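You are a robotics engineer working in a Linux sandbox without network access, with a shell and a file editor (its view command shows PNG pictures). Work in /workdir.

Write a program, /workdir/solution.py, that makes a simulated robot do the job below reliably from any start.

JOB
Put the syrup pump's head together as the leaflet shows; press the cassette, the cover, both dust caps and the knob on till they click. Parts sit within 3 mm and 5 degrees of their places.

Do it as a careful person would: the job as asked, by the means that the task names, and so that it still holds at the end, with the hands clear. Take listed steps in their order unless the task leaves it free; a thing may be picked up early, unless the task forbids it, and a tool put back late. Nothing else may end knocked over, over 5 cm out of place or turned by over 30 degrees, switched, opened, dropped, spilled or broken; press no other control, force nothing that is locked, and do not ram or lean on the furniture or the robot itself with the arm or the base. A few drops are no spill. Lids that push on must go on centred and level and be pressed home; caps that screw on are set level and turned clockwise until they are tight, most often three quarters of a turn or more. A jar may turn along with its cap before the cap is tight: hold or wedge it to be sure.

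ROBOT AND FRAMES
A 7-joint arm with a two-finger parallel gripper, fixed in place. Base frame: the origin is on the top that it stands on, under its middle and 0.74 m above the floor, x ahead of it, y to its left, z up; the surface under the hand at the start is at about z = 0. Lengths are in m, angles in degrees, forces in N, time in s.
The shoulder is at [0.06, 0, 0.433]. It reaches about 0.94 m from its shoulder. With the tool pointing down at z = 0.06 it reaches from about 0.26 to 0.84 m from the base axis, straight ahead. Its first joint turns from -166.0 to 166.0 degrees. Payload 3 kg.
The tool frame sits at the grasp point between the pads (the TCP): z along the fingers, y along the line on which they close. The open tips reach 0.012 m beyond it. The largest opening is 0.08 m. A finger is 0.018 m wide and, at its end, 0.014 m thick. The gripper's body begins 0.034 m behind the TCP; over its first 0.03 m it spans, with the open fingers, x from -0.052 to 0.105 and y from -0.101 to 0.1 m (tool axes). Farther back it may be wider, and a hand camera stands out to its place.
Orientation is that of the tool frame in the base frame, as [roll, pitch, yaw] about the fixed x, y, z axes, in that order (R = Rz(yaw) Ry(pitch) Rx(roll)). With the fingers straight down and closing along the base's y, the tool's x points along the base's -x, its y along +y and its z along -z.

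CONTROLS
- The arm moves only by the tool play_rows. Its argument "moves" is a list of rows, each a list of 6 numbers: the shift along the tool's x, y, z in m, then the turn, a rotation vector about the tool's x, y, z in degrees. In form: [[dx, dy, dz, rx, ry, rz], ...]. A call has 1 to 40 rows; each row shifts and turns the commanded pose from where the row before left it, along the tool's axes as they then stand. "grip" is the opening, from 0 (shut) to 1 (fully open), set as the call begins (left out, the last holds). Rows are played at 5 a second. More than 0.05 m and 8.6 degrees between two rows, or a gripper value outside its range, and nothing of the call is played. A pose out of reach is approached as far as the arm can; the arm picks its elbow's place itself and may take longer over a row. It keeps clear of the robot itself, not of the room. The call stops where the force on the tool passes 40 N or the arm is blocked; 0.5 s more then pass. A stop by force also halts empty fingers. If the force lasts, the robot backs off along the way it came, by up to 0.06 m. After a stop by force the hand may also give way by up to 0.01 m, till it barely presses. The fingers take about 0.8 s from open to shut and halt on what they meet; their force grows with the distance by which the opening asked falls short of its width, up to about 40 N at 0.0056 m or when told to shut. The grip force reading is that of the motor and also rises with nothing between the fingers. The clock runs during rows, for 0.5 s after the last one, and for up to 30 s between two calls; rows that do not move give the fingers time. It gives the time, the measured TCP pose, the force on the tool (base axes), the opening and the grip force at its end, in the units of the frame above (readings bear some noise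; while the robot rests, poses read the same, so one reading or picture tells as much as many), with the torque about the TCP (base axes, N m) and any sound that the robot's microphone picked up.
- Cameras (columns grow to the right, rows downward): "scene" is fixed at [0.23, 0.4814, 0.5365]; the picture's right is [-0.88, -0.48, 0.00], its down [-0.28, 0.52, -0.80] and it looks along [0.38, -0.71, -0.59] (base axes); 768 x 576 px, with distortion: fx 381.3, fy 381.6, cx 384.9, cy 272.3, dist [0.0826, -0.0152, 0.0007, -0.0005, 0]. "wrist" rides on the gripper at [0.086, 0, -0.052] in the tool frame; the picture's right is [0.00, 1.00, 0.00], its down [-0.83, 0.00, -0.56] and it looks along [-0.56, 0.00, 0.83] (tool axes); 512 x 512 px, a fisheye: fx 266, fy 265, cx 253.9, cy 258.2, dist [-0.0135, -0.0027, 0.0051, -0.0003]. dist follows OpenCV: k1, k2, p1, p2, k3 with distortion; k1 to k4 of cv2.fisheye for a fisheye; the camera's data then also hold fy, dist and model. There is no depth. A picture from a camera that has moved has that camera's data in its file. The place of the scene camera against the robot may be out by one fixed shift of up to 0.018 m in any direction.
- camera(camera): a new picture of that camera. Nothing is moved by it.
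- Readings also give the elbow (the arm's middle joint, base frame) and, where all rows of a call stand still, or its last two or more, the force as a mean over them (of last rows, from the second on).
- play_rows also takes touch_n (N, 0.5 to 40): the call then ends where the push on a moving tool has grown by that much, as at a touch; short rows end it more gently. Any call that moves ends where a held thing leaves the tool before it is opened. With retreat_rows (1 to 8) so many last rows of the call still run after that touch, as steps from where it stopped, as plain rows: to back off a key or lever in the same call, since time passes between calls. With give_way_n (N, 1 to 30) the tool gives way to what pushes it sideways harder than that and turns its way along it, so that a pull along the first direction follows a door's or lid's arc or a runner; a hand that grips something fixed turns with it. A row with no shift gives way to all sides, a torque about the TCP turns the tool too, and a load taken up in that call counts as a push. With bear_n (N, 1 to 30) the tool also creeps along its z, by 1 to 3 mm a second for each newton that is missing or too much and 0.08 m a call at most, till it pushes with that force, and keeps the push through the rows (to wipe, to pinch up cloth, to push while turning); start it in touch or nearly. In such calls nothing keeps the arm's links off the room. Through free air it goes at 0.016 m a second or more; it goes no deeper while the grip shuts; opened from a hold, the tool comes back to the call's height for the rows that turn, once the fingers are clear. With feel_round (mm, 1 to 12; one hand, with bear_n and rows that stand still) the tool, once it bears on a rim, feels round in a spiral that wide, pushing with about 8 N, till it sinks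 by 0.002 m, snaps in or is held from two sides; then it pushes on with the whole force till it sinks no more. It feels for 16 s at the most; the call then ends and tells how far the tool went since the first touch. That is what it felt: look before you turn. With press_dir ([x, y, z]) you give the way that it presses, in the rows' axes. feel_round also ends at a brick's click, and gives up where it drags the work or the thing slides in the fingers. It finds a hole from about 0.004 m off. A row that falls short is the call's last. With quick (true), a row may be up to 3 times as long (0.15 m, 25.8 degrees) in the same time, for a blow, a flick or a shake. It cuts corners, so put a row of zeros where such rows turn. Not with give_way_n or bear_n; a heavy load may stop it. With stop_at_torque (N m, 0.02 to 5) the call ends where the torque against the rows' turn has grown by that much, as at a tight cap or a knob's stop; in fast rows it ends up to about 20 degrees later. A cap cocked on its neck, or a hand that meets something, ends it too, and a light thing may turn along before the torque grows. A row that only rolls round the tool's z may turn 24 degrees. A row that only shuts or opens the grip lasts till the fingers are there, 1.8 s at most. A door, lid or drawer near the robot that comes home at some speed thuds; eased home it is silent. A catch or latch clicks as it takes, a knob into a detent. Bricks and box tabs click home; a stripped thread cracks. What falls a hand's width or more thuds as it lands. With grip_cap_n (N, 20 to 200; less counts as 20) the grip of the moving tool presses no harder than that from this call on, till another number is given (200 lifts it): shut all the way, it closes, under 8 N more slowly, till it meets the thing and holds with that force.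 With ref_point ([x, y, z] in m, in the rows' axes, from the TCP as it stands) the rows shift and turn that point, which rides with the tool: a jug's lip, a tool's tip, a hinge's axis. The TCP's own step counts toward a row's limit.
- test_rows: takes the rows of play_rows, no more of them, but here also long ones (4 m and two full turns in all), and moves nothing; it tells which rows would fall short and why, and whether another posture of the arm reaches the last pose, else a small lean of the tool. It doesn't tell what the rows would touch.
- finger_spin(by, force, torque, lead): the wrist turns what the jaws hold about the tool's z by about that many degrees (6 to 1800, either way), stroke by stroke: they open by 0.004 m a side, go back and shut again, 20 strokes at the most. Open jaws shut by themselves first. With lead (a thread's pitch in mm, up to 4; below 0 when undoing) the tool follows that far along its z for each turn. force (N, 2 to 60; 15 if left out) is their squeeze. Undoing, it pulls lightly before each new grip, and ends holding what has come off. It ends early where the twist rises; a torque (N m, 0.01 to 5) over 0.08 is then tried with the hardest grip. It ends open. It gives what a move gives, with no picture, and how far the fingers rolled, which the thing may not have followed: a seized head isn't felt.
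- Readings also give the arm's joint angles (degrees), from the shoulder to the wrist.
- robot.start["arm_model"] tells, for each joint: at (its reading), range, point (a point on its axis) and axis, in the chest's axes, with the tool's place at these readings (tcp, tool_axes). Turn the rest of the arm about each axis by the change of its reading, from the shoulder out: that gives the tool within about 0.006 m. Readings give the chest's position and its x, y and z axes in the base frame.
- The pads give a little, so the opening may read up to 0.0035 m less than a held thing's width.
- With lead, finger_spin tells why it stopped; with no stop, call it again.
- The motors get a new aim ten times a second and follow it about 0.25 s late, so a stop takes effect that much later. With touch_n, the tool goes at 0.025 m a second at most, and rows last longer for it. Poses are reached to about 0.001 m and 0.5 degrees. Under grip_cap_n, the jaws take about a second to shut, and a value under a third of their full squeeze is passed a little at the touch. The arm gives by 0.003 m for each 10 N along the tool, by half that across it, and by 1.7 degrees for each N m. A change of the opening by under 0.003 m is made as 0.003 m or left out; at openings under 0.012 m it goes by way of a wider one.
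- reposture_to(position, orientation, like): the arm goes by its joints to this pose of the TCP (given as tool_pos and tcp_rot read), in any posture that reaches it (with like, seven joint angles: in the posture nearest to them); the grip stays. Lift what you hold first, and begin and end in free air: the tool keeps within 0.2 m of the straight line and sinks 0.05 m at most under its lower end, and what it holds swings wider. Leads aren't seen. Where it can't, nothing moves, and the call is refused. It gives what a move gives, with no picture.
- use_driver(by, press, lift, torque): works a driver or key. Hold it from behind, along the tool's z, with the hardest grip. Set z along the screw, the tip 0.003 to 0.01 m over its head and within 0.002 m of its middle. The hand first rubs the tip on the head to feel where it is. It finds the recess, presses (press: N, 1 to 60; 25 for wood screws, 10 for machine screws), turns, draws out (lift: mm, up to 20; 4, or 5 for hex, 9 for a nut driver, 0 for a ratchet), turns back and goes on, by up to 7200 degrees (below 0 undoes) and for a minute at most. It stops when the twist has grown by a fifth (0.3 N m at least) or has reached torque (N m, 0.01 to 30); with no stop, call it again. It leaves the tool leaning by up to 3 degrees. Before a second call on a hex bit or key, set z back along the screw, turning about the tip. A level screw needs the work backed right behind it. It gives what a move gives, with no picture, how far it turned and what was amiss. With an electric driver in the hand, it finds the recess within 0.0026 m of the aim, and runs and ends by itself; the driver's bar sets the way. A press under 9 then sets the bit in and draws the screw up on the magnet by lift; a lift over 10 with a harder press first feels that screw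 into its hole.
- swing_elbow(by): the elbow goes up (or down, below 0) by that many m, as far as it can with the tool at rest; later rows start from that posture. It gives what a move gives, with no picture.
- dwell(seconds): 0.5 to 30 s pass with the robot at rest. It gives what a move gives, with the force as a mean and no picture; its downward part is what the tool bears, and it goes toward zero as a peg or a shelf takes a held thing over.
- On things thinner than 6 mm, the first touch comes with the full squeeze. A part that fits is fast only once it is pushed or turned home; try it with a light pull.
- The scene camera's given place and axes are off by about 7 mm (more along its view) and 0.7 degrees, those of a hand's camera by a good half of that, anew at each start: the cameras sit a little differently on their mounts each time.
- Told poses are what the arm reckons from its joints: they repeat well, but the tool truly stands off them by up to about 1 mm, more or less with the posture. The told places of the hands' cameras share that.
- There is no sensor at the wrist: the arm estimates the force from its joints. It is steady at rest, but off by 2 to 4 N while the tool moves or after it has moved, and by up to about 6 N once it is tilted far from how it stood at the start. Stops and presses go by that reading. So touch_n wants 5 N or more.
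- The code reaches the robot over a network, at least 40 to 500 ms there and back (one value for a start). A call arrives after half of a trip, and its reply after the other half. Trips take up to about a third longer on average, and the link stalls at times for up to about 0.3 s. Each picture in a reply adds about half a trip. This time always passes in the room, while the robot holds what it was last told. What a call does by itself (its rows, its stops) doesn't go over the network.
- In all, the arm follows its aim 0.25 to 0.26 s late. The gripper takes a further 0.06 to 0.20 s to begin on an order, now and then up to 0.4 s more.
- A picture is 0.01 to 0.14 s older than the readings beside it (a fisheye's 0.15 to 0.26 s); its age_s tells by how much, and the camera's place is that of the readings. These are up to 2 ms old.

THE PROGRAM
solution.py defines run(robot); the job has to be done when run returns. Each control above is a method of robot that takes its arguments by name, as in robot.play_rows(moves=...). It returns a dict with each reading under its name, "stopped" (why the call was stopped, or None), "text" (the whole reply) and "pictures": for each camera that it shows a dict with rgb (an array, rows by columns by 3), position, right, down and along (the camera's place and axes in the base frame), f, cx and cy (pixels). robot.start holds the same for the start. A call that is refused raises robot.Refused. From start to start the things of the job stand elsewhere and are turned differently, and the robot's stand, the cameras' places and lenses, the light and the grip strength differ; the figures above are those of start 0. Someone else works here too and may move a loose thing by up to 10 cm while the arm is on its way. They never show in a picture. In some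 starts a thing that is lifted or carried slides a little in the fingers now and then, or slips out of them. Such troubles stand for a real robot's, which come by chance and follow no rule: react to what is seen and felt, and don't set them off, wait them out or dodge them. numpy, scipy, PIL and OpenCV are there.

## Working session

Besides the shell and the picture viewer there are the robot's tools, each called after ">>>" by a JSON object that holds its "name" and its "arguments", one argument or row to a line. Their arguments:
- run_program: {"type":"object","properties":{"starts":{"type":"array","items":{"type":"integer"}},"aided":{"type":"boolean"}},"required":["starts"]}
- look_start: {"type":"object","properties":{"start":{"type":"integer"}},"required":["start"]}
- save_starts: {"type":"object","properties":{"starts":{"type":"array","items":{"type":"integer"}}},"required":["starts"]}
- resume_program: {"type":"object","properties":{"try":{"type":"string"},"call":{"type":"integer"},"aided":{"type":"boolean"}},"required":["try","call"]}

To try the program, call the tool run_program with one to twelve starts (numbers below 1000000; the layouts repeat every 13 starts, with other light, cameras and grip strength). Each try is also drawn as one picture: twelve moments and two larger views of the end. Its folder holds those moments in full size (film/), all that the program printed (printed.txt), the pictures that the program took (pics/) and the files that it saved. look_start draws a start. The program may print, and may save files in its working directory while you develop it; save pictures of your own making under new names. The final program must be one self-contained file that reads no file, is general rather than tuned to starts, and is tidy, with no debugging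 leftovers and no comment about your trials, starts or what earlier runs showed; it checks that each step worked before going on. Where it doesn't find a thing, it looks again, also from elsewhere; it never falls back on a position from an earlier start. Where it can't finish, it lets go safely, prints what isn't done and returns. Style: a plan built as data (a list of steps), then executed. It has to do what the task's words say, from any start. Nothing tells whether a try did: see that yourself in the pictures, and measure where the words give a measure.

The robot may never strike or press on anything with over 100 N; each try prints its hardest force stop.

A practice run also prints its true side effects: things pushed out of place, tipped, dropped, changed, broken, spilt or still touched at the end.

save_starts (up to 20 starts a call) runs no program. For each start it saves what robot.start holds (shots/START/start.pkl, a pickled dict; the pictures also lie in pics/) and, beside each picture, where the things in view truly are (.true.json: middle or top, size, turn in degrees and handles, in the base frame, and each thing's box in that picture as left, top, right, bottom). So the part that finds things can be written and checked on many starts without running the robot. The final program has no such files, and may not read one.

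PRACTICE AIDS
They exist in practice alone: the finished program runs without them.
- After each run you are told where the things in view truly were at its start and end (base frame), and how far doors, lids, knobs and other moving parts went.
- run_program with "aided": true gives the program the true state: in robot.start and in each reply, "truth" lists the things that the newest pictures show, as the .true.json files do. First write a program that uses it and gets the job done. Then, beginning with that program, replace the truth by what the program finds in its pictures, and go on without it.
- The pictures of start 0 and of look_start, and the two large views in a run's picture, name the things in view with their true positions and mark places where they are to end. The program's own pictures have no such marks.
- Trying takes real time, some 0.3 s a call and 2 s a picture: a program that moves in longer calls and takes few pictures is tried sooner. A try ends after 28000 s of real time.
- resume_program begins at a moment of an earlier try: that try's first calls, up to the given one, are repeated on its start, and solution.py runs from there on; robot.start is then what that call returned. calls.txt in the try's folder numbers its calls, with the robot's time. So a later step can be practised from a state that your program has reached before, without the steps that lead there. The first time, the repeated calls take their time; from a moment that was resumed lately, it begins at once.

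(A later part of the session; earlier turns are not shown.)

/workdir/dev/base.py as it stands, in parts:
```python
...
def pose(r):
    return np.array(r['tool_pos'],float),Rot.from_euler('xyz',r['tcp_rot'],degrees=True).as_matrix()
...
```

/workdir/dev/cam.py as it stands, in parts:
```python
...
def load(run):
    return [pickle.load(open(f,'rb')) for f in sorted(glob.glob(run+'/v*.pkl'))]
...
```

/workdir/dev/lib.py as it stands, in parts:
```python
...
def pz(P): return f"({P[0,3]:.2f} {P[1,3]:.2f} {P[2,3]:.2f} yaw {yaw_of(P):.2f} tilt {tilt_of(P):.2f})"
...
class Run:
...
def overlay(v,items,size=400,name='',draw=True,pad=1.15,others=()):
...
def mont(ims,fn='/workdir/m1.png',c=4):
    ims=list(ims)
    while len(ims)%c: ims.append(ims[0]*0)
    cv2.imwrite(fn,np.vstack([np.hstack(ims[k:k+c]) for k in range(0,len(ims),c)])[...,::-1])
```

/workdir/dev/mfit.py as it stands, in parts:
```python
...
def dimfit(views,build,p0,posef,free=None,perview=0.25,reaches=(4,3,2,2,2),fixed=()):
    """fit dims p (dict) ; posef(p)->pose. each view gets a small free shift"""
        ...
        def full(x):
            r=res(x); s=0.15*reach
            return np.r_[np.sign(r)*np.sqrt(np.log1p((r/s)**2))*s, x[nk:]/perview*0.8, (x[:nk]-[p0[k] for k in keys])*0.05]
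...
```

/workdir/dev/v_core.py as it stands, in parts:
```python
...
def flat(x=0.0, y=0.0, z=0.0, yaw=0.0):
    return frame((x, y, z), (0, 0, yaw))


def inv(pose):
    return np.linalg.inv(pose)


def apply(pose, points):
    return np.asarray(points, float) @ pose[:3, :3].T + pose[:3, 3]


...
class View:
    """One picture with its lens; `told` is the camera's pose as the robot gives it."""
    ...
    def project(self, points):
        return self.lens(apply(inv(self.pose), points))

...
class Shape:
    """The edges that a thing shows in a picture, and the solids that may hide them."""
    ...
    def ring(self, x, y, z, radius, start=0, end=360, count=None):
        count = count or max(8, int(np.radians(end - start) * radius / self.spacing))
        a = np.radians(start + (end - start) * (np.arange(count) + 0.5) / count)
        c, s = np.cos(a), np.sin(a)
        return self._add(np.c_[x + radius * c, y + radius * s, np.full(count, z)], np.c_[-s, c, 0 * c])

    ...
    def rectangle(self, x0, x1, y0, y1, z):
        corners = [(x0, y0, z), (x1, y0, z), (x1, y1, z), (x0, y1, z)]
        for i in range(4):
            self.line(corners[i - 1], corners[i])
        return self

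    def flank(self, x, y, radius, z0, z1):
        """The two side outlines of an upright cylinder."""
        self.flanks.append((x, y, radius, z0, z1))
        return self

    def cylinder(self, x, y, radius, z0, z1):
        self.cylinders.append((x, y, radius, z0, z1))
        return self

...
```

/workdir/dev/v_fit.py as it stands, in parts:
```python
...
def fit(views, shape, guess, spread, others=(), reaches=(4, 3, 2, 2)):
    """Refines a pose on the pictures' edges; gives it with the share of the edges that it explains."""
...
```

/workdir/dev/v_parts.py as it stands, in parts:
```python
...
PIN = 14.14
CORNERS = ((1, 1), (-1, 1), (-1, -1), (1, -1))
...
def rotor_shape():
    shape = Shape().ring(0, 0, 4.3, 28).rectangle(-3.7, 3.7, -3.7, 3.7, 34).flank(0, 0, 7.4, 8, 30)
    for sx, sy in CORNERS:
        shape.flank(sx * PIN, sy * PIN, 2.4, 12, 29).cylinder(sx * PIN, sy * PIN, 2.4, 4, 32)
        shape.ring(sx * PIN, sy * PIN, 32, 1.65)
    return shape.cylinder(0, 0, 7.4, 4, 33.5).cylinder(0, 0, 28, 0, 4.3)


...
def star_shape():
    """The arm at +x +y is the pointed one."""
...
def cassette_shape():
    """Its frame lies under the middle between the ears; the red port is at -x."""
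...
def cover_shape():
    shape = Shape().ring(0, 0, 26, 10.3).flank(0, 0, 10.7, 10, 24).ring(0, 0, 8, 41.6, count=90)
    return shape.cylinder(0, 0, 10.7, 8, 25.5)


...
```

View /workdir/m1.png

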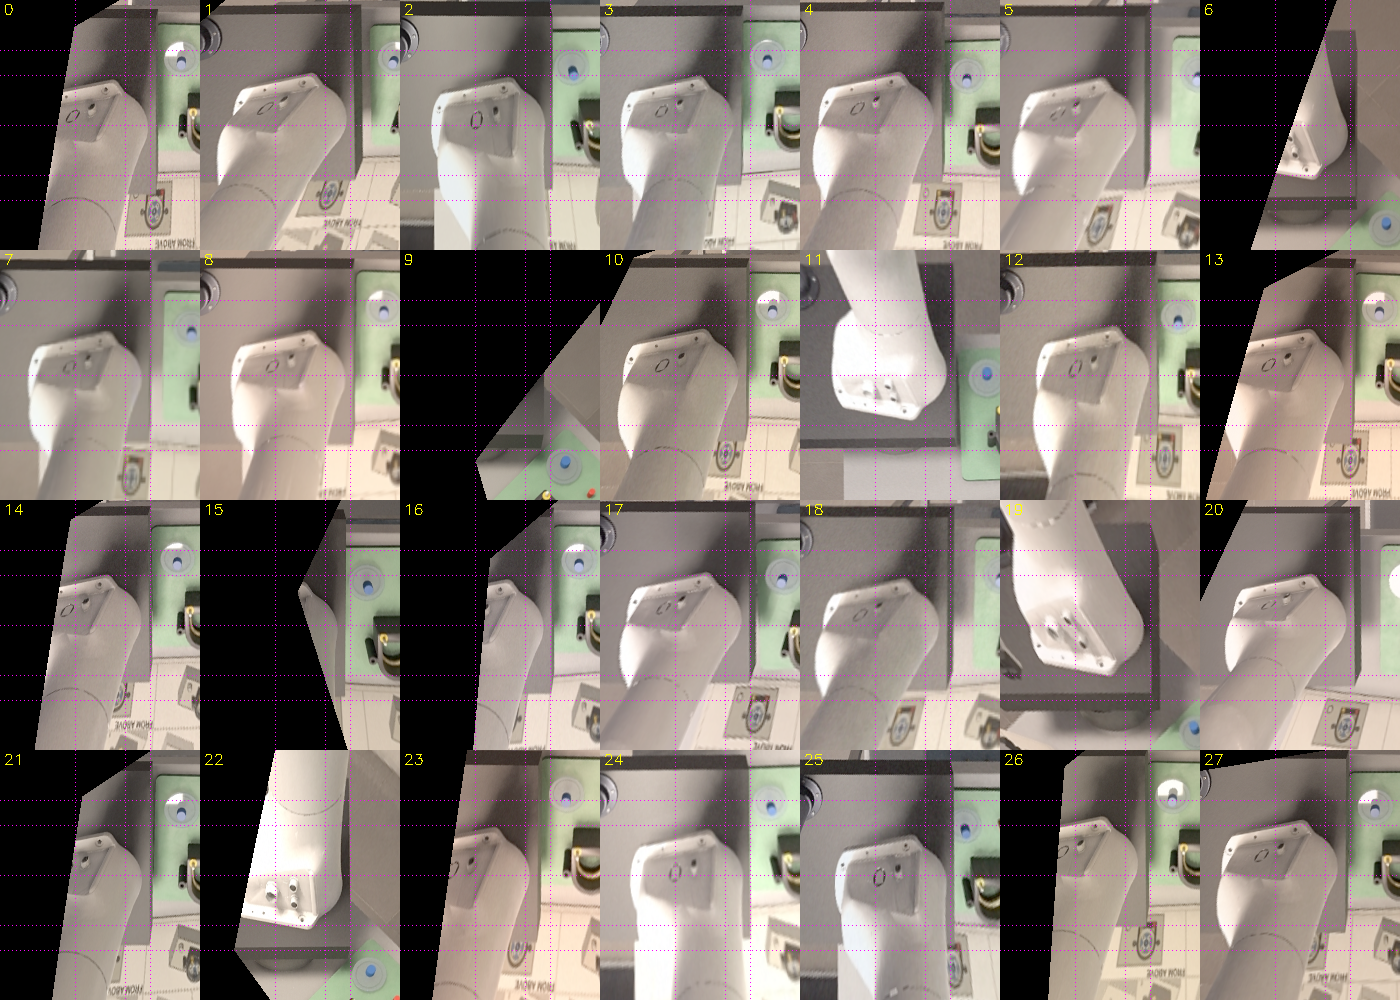

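```bash
cd /workdir; cat > /tmp/a.py <<'E'
import sys,json; sys.path.insert(0,'/workdir/dev')
from lib import *
R=Run('/workdir/runs/005_start5'); ims=[]
for i in (47,54,58,4):
    v=R[i]; print(v.name,v.pose[:3,3])
    im=cv2.resize((255*(v.rgb/255.)**0.6).astype(np.uint8),None,fx=1.5,fy=1.5)
    for x,z,c in ((140,100,(255,0,0)),(150,100,(0,255,0)),(140,80,(0,0,255))):
        for p in v.project(np.c_[np.full(36,x),np.linspace(-130,220,36),np.full(36,z)]): cv2.circle(im,(int(p[0]*1.5),int(p[1]*1.5)),1,c,-1)
    ims.append(im)
mont(ims,c=2)
# colours
rows={}
for s in range(33):
    st=pickle.load(open(f'/workdir/shots/{s}/start.pkl','rb'))
    for cam in ('wrist','scene'):
        v=View(st['pictures'][cam]); T=json.load(open(f'/workdir/shots/{s}/pics/000_{cam}.true.json'))
        T=T if isinstance(T,list) else T['things']
        for t in T:
            b=[t[k] for k in t if 'box' in k]
            if not b or t['name'] not in('pump rotor','pump roller','star plate','red dust cap','yellow dust cap','speed knob','pump drive','green parts board','clear pump cover'): continue
            l,tp,r,bt=b[0]
            if min(r-l,bt-tp)<6: continue
            cx,cy=(l+r)//2,(tp+bt)//2
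            k=1 if t['name'] not in('pump drive','green parts board','pump roller','pump rotor') else max(2,min(r-l,bt-tp)//4)
            patch=v.rgb[max(cy-k,0):cy+k+1,max(cx-k,0):cx+k+1].reshape(-1,3)
            if t['name']=='green parts board':
                patch=v.rgb[tp:bt,l:r].reshape(-1,3).astype(float); patch=patch[patch[:,1]>1.05*np.maximum(patch[:,0],patch[:,2])]
            if len(patch): rows.setdefault((t['name'],cam),[]).append(np.median(patch,0))
for k in sorted(rows):
    a=np.array(rows[k])+8; L=np.log(a); rg=L[:,0]-L[:,1]; bg=L[:,2]-L[:,1]
    print(k,len(a),'r/g',np.percentile(rg,[0,10,50,90,100]),'b/g',np.percentile(bg,[0,10,50,90,100]),'g',np.percentile(a[:,1],[0,50,100]))
E
python3 /tmp/a.py
```

```text
v047_cassette.pkl [ 389.49 -123.27  171.04]
v054_cover.pkl [341.92  27.05 109.87]
v058_cover.pkl [ 625.65 -125.83  185.75]
v004_cal.pkl [ 528.8 -110.8  210.8]
('clear pump cover', 'scene') 33 r/g [-0.52 -0.49 -0.22 -0.05  0.05] b/g [-0.02  0.06  0.26  0.42  0.53] g [ 31.  51. 150.]
('clear pump cover', 'wrist') 32 r/g [-0.55 -0.47 -0.08  0.03  0.15] b/g [-0.31 -0.27 -0.04  0.46  0.5 ] g [  8. 100. 263.]
('green parts board', 'scene') 26 r/g [-0.22 -0.21 -0.17 -0.15 -0.07] b/g [-0.37 -0.34 -0.29 -0.26 -0.26] g [121.  152.5 219. ]
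('green parts board', 'wrist') 2 r/g [-0.21 -0.21 -0.19 -0.17 -0.17] b/g [-0.33 -0.33 -0.31 -0.29 -0.28] g [126.  130.5 135. ]
('pump drive', 'scene') 33 r/g [-0.03  0.    0.04  0.12  0.17] b/g [-0.17 -0.14 -0.09 -0.02 -0.  ] g [167. 247. 263.]
('pump drive', 'wrist') 33 r/g [-0.1   0.    0.07  0.12  0.14] b/g [-0.22 -0.14 -0.11 -0.02  0.  ] g [103. 225. 263.]
('pump roller', 'scene') 130 r/g [-0.07  0.    0.06  0.12  0.17] b/g [-0.37 -0.3  -0.24 -0.17 -0.1 ] g [ 74. 132. 226.]
('pump roller', 'wrist') 123 r/g [-0.09  0.    0.07  0.13  0.17] b/g [-0.26 -0.24 -0.18 -0.11 -0.03] g [ 89. 161. 263.]
('pump rotor', 'scene') 33 r/g [-0.47 -0.44 -0.37 -0.3  -0.18] b/g [0.21 0.26 0.39 0.45 0.5 ] g [ 53.  77. 108.]
('pump rotor', 'wrist') 33 r/g [-0.55 -0.49 -0.45 -0.36 -0.34] b/g [0.31 0.36 0.42 0.49 0.54] g [ 49.  72. 140.]
('red dust cap', 'scene') 32 r/g [0.68 0.94 1.08 1.23 1.66] b/g [-0.82 -0.61 -0.28 -0.19 -0.11] g [ 20.   51.5 104. ]
('red dust cap', 'wrist') 33 r/g [-0.08  0.42  0.92  1.23  1.33] b/g [-0.48 -0.24 -0.14 -0.1  -0.05] g [ 29.  93. 253.]
('speed knob', 'scene') 33 r/g [-0.17 -0.08  0.03  0.11  0.16] b/g [-0.3  -0.21 -0.13 -0.07 -0.04] g [ 92. 139. 259.]
('speed knob', 'wrist') 33 r/g [-0.09  0.    0.08  0.13  0.16] b/g [-0.21 -0.14 -0.08 -0.    0.01] g [ 95. 186. 263.]
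('star plate', 'scene') 33 r/g [-0.22 -0.18 -0.08  0.    0.05] b/g [-0.33 -0.3  -0.23 -0.13 -0.08] g [105. 148. 215.]
('star plate', 'wrist') 31 r/g [-0.25 -0.2  -0.13  0.01  0.06] b/g [-0.33 -0.31 -0.24 -0.13 -0.08] g [ 99. 129. 195.]
('yellow dust cap', 'scene') 31 r/g [0.09 0.12 0.2  0.3  0.35] b/g [-2.36 -2.29 -1.19 -0.84 -0.57] g [ 73. 144. 230.]
('yellow dust cap', 'wrist') 33 r/g [-0.05  0.03  0.19  0.28  0.34] b/g [-1.91 -1.59 -0.96 -0.45 -0.33] g [ 84. 201. 263.]
```

View /workdir/m1.png

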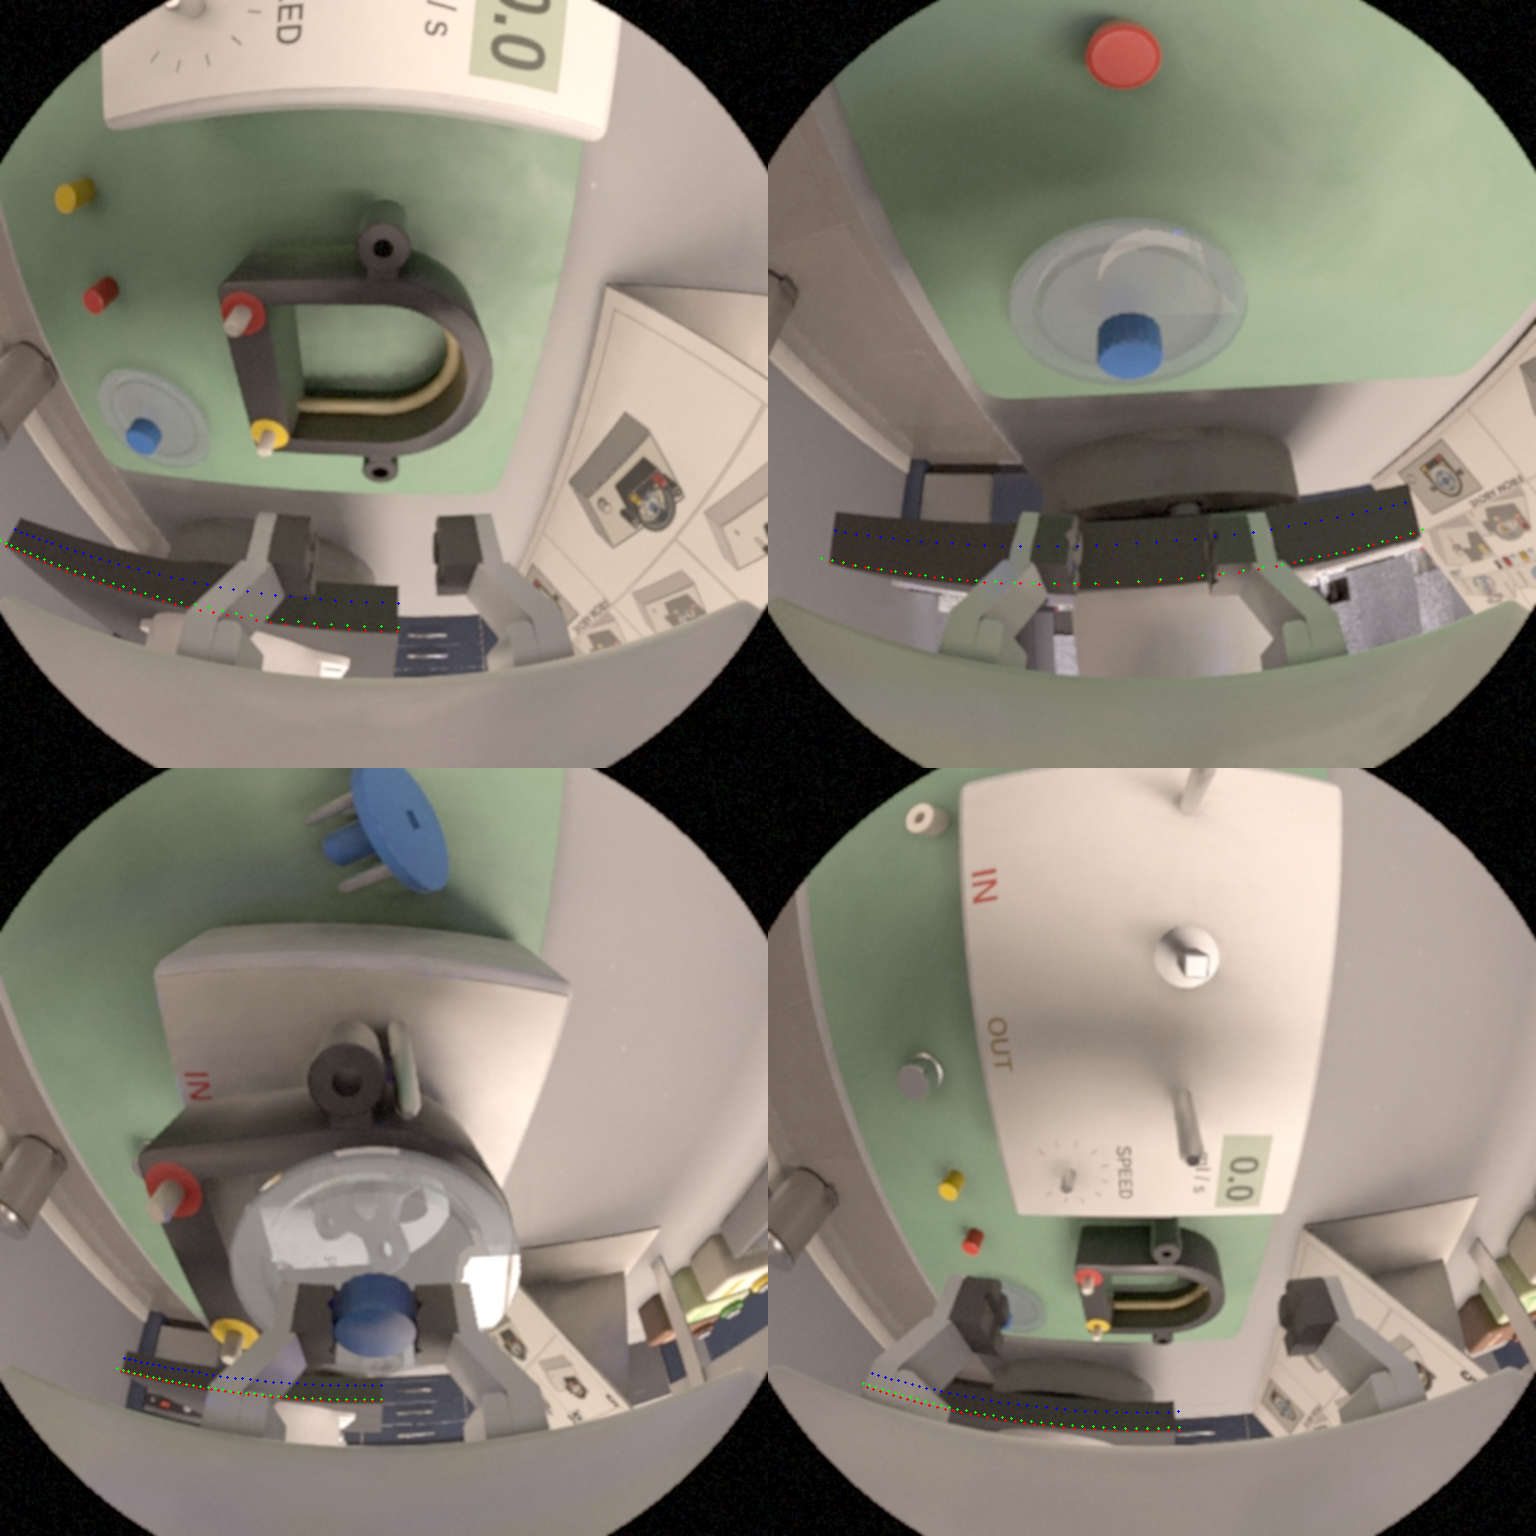

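```bash
cd /workdir; cat > /tmp/a.py <<'E'
import sys,json; sys.path.insert(0,'/workdir/dev')
from lib import *
R=Run('/workdir/runs/005_start5'); ims=[]
def rect(v,P,z,half=32,size=512):
    g=np.linspace(-half,half,size); xs,ys=np.meshgrid(g,-g)
    px=v.project(apply(P,np.dstack([xs,ys,np.full_like(xs,z)]).reshape(-1,3))).reshape(size,size,2).astype(np.float32)
    im=cv2.remap(v.rgb,px[...,0],px[...,1],cv2.INTER_CUBIC); im=(255*(im/255.)**0.7).astype(np.uint8)
    for k in range(-30,31,10):
        j=int((k+half)/(2*half)*(size-1)); im[j,::6]=(255,0,255); im[::6,j]=(255,0,255)
    return im
S=flat(768.1,-116.56,18.8,179.1)
ims.append(rect(R[40],S,4))
ims.append(overlay(R[41],[(star_shape(),S)],512,draw=False))
ims.append(overlay(R[82],[(star_shape(),S)],512,draw=False,pad=1.3))
ims.append(rect(R[5],flat(673.3,-114.7,10,179),32))
ims.append(overlay(R[6],[(rotor_shape(),flat(673.4,-114.7,10,179))],512))
ims.append(overlay(R[52],[(cassette_shape(),flat(520.1,-124.6,72.3+47,179))],512,draw=False,pad=1.4))
mont(ims,c=3)
E
python3 /tmp/a.py; sed -n '/== cover/,/== red/p' runs/005_start5/printed.txt | cut -c1-150 | head -12
```

```text
== cover
   . t338.7 p[235.8  27.1  99.7] e[-0.2  0.1 -0.3] r[ 0.26  0.07 -0.18] F[ 0.2 -0.8  1.4] o25.7 J[-21, 17, 18, 172, -31, 19, -150] mean force: [0.08, 
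   . t340.4 p[235.9  27.1  99.7] e[-0.1  0.1 -0.3] r[ 0.17  0.07 -0.14] F[ 0.  -0.8  1.4] o35.7 J[-21, 17, 18, 172, -31, 19, -150] mean force: [0.06, 
found (235.34 27.21 9.71 yaw 179.05 tilt 0.00) 0.5987755656242371 view 54 truth [0.236, 0.027, 0.023] 89.0
grasp z axis [-0.17  0.   -0.98]
   . t343.7 p[235.2  27.2  54.7] e[-0.14 -0.01 -0.3 ] r[ 0.1   0.1  -0.36] F[-0.2 -2.2  0.6] o35.7 J[-30, 35, 11, 160, -116, 11, -81] mean force: [-0.
close (236.99 27.35 10.07 yaw 179.05 tilt 0.00) 0.6283435225486755 view 55
   . t345.6 p[236.   27.9  40.2] e[ 0.66  0.69 -0.8 ] r[ 0.1   0.2  -0.26] F[ 0.4 -2.1  0.4] o35.7 J[-31, 39, 12, 158, -119, 12, -79] stops so far: 2,
   . t347.2 p[236.   27.   33.7] e[ 0.66 -0.21  0.7 ] r[ 0.    0.1  -0.35] F[-0.4 -3.6  4.8] o35.7 J[-31, 40, 13, 157, -120, 13, -78] mean force: [-0.
settle 0 [ 0.66 -0.21  0.7 ] [ 0.    0.1  -0.35]
   . t348.9 p[234.9  27.6  33.6] e[0.15 0.21 1.23] r[ 0.    0.08 -0.02] F[-1.  -3.   6.8] o35.7 J[-31, 40, 13, 157, -121, 14, -78] mean force: [-0.98,
settle 1 [-0.44  0.39  0.6 ] [ 0.   -0.    0.25]
```

View /workdir/m1.png

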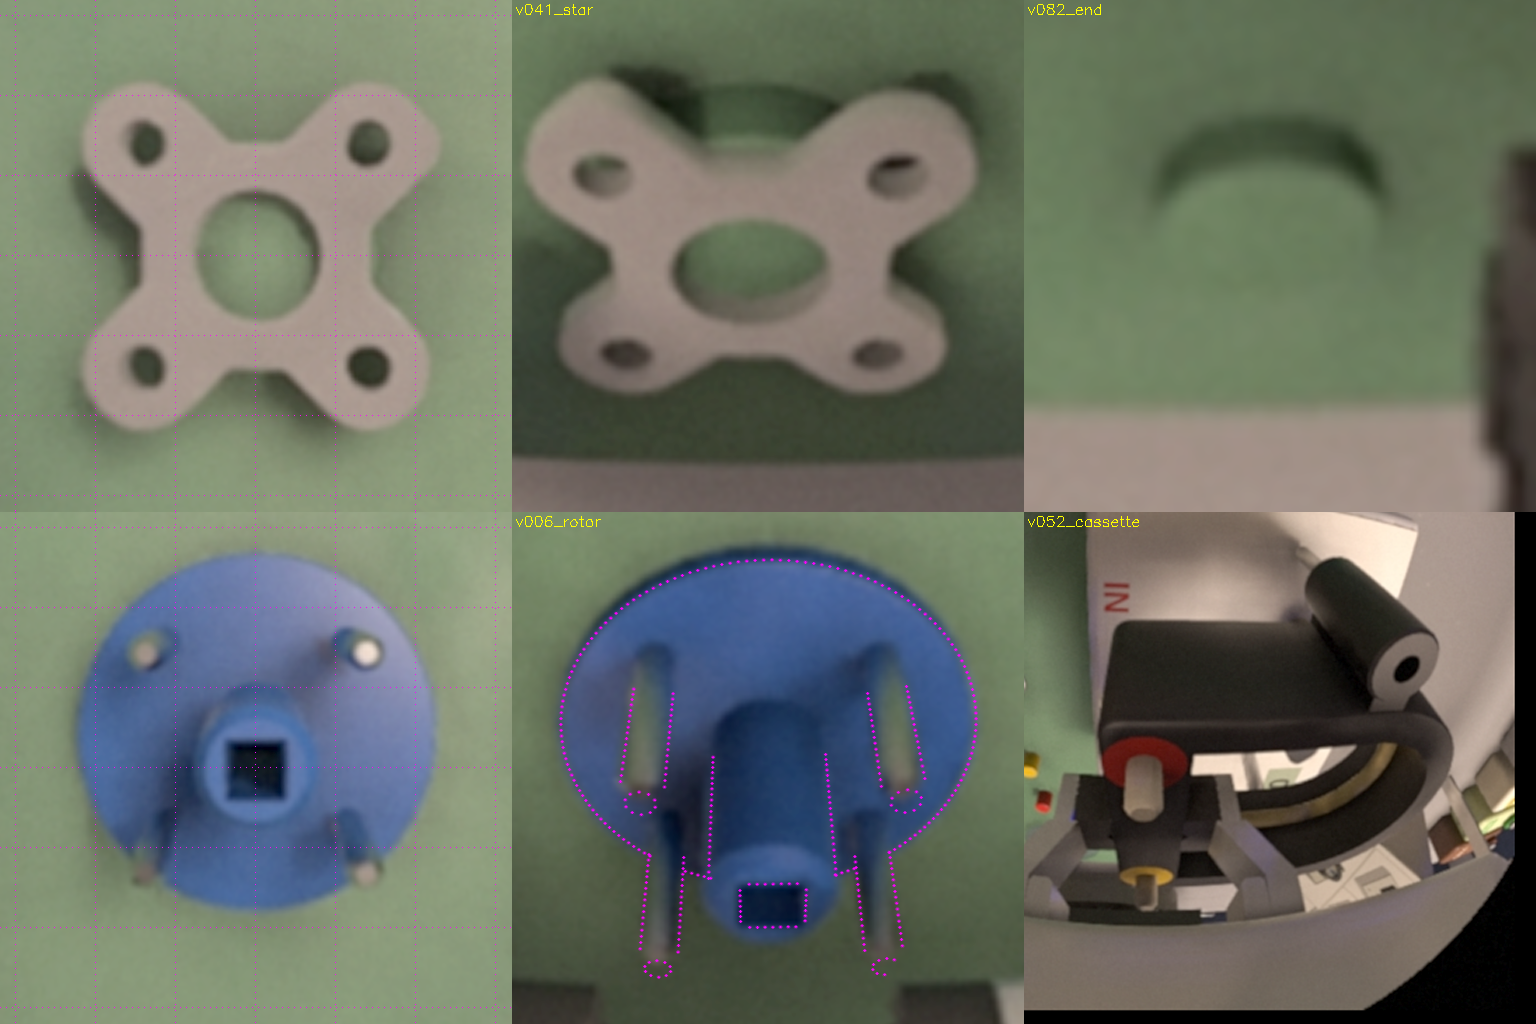

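```bash
cd /workdir; cat > /tmp/a.py <<'E'
import sys,json; sys.path.insert(0,'/workdir/dev')
from lib import *
h=np.load('/workdir/dev/h5b.npy')
R=Run('/workdir/runs/005_start5'); ims=[]
G=flat(673.4,-114.7,10,179)
def pins(top,r=1.6):
    s=Shape(0.6).ring(0,0,4.3,28,count=60).rectangle(-3.7,3.7,-3.7,3.7,34)
    for sx,sy in CORNERS: s.ring(sx*PIN,sy*PIN,top,r,count=14)
    return s.cylinder(0,0,7.4,4,33.5)
P,q=fit([R[5],R[6]],Shape(0.6).ring(0,0,4.3,28,count=60).rectangle(-3.7,3.7,-3.7,3.7,34).cylinder(0,0,7.4,4,33.5),G,(3,3,3,0,0,2)); print(pz(P),q)
for top in (29,30):
    for i in (5,6,0,4): ims.append(overlay(R[i],[(pins(top),P)],380,pad=1.0))
C=flat(235.6,27.3,10,179)
C,q=fit([R[54],R[47],R[55]],Shape(0.7).ring(0,0,26,10.3).flank(0,0,10.7,12,24).cylinder(0,0,10.7,8,25.5),C,(3,3,2,0,0,0)); print(pz(C),q)
for i in (47,54,55,56): ims.append(overlay(R[i],[(cover_shape().ring(0,0,8,10.7),C)],380,pad=1.1))
mont(ims,c=4)
E
python3 /tmp/a.py
```

```text
(673.38 -114.69 9.98 yaw 179.12 tilt 0.00) 0.9571428298950195
(235.08 27.31 9.44 yaw 179.00 tilt 0.00) 0.7639024257659912
```

View /workdir/m1.png

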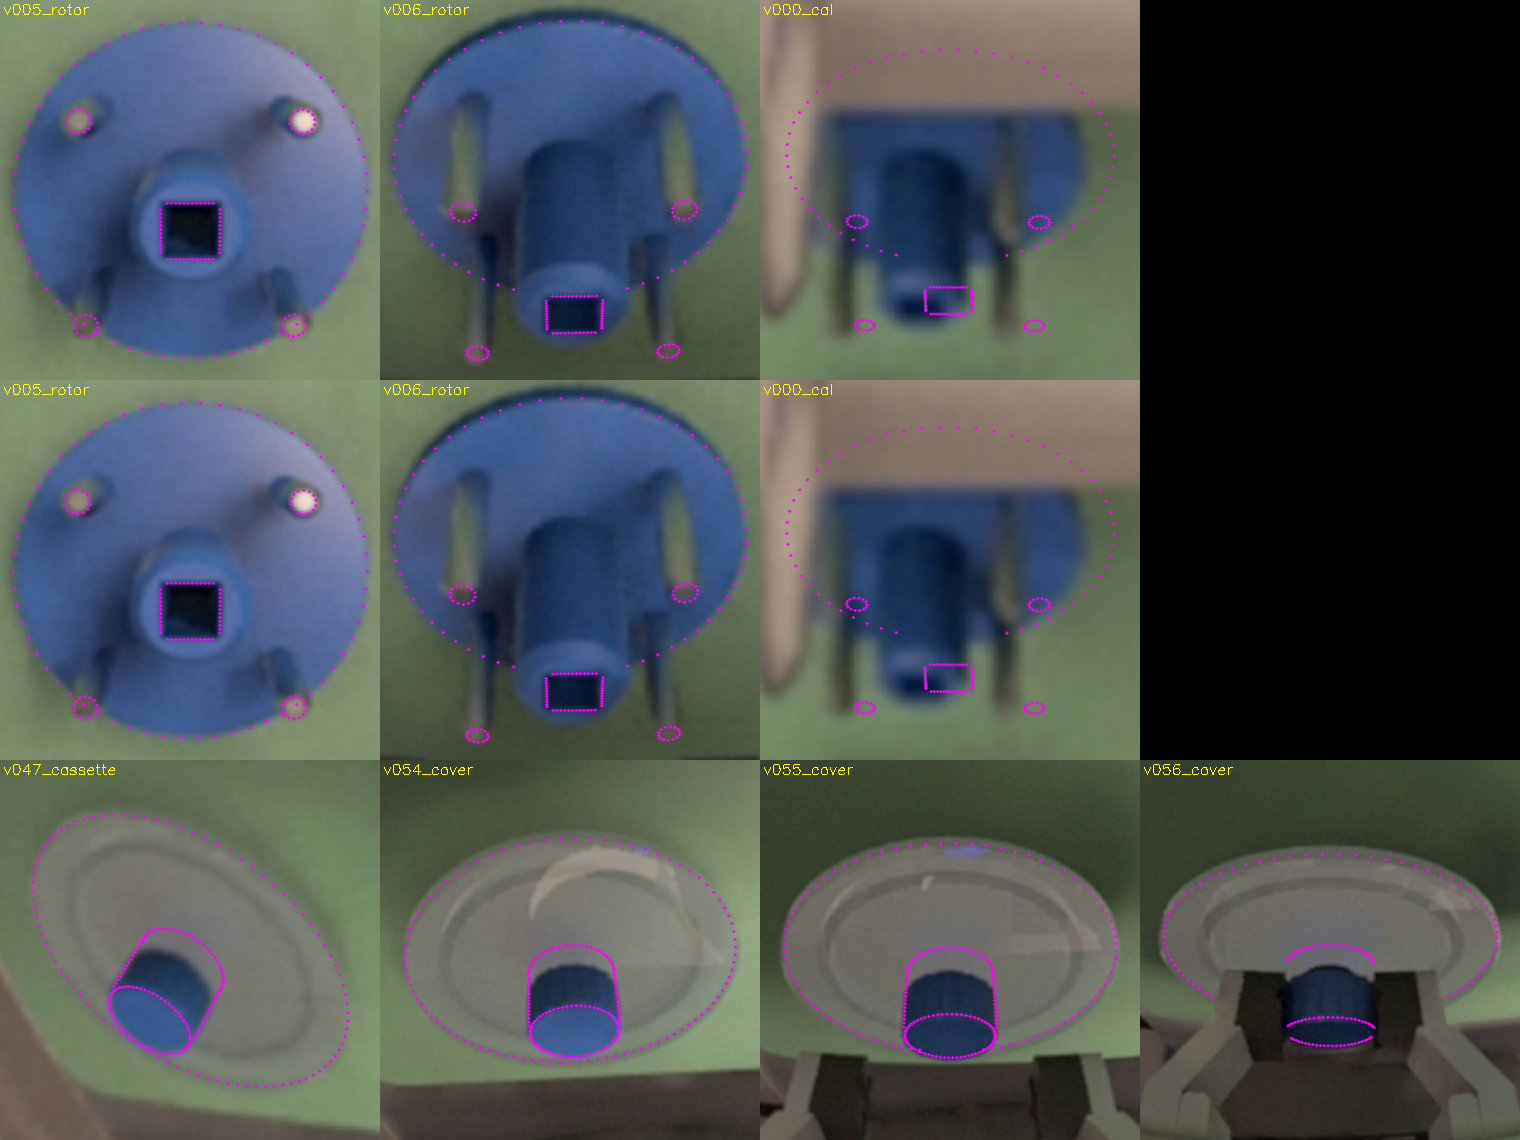

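```bash
cd /workdir; cat > /tmp/a.py <<'E'
import sys,json; sys.path.insert(0,'/workdir/dev')
import mfit
from lib import *
R=Run('/workdir/runs/005_start5'); R4=None
V=[R[47],R[48],R[54],R[55]]
def build(p):
    s=Shape(0.7).ring(0,0,26,p['rt'],count=60).flank(0,0,p['rk'],16,24).ring(0,0,p['zk'],p['rk'],count=60)
    s.ring(0,0,p['z0'],p['R'],120,240,count=50).ring(0,0,p['z1'],p['R'],-75,75,count=50)
    return s.cylinder(0,0,p['rk'],p['zk'],25.5)
p,P=mfit.dimfit(V,build,dict(x=235.2,y=27.3,z=9.8,rt=10.3,rk=10.7,zk=14.5,z0=6,z1=9,R=42),lambda p:flat(p['x'],p['y'],p['z'],179))
ims=[overlay(v,[(build(p),Q)],500,pad=1.05) for v,Q in zip(V,P)]
ims+=[overlay(R[i],[(build(p),R[i].tool@inv(R[56].tool)@P[0])],500,pad=1.05,draw=False) for i in (56,57)]
mont(ims,c=3)
E
python3 /tmp/a.py
```

```text
{'x': 235.41, 'y': 27.28, 'z': 9.48, 'rt': 10.75, 'rk': 10.71, 'zk': 14.9, 'z0': 6.81, 'z1': 10.09, 'R': 42.11} rms 0.38
  shifts [0.12 0.08 0.13]
```

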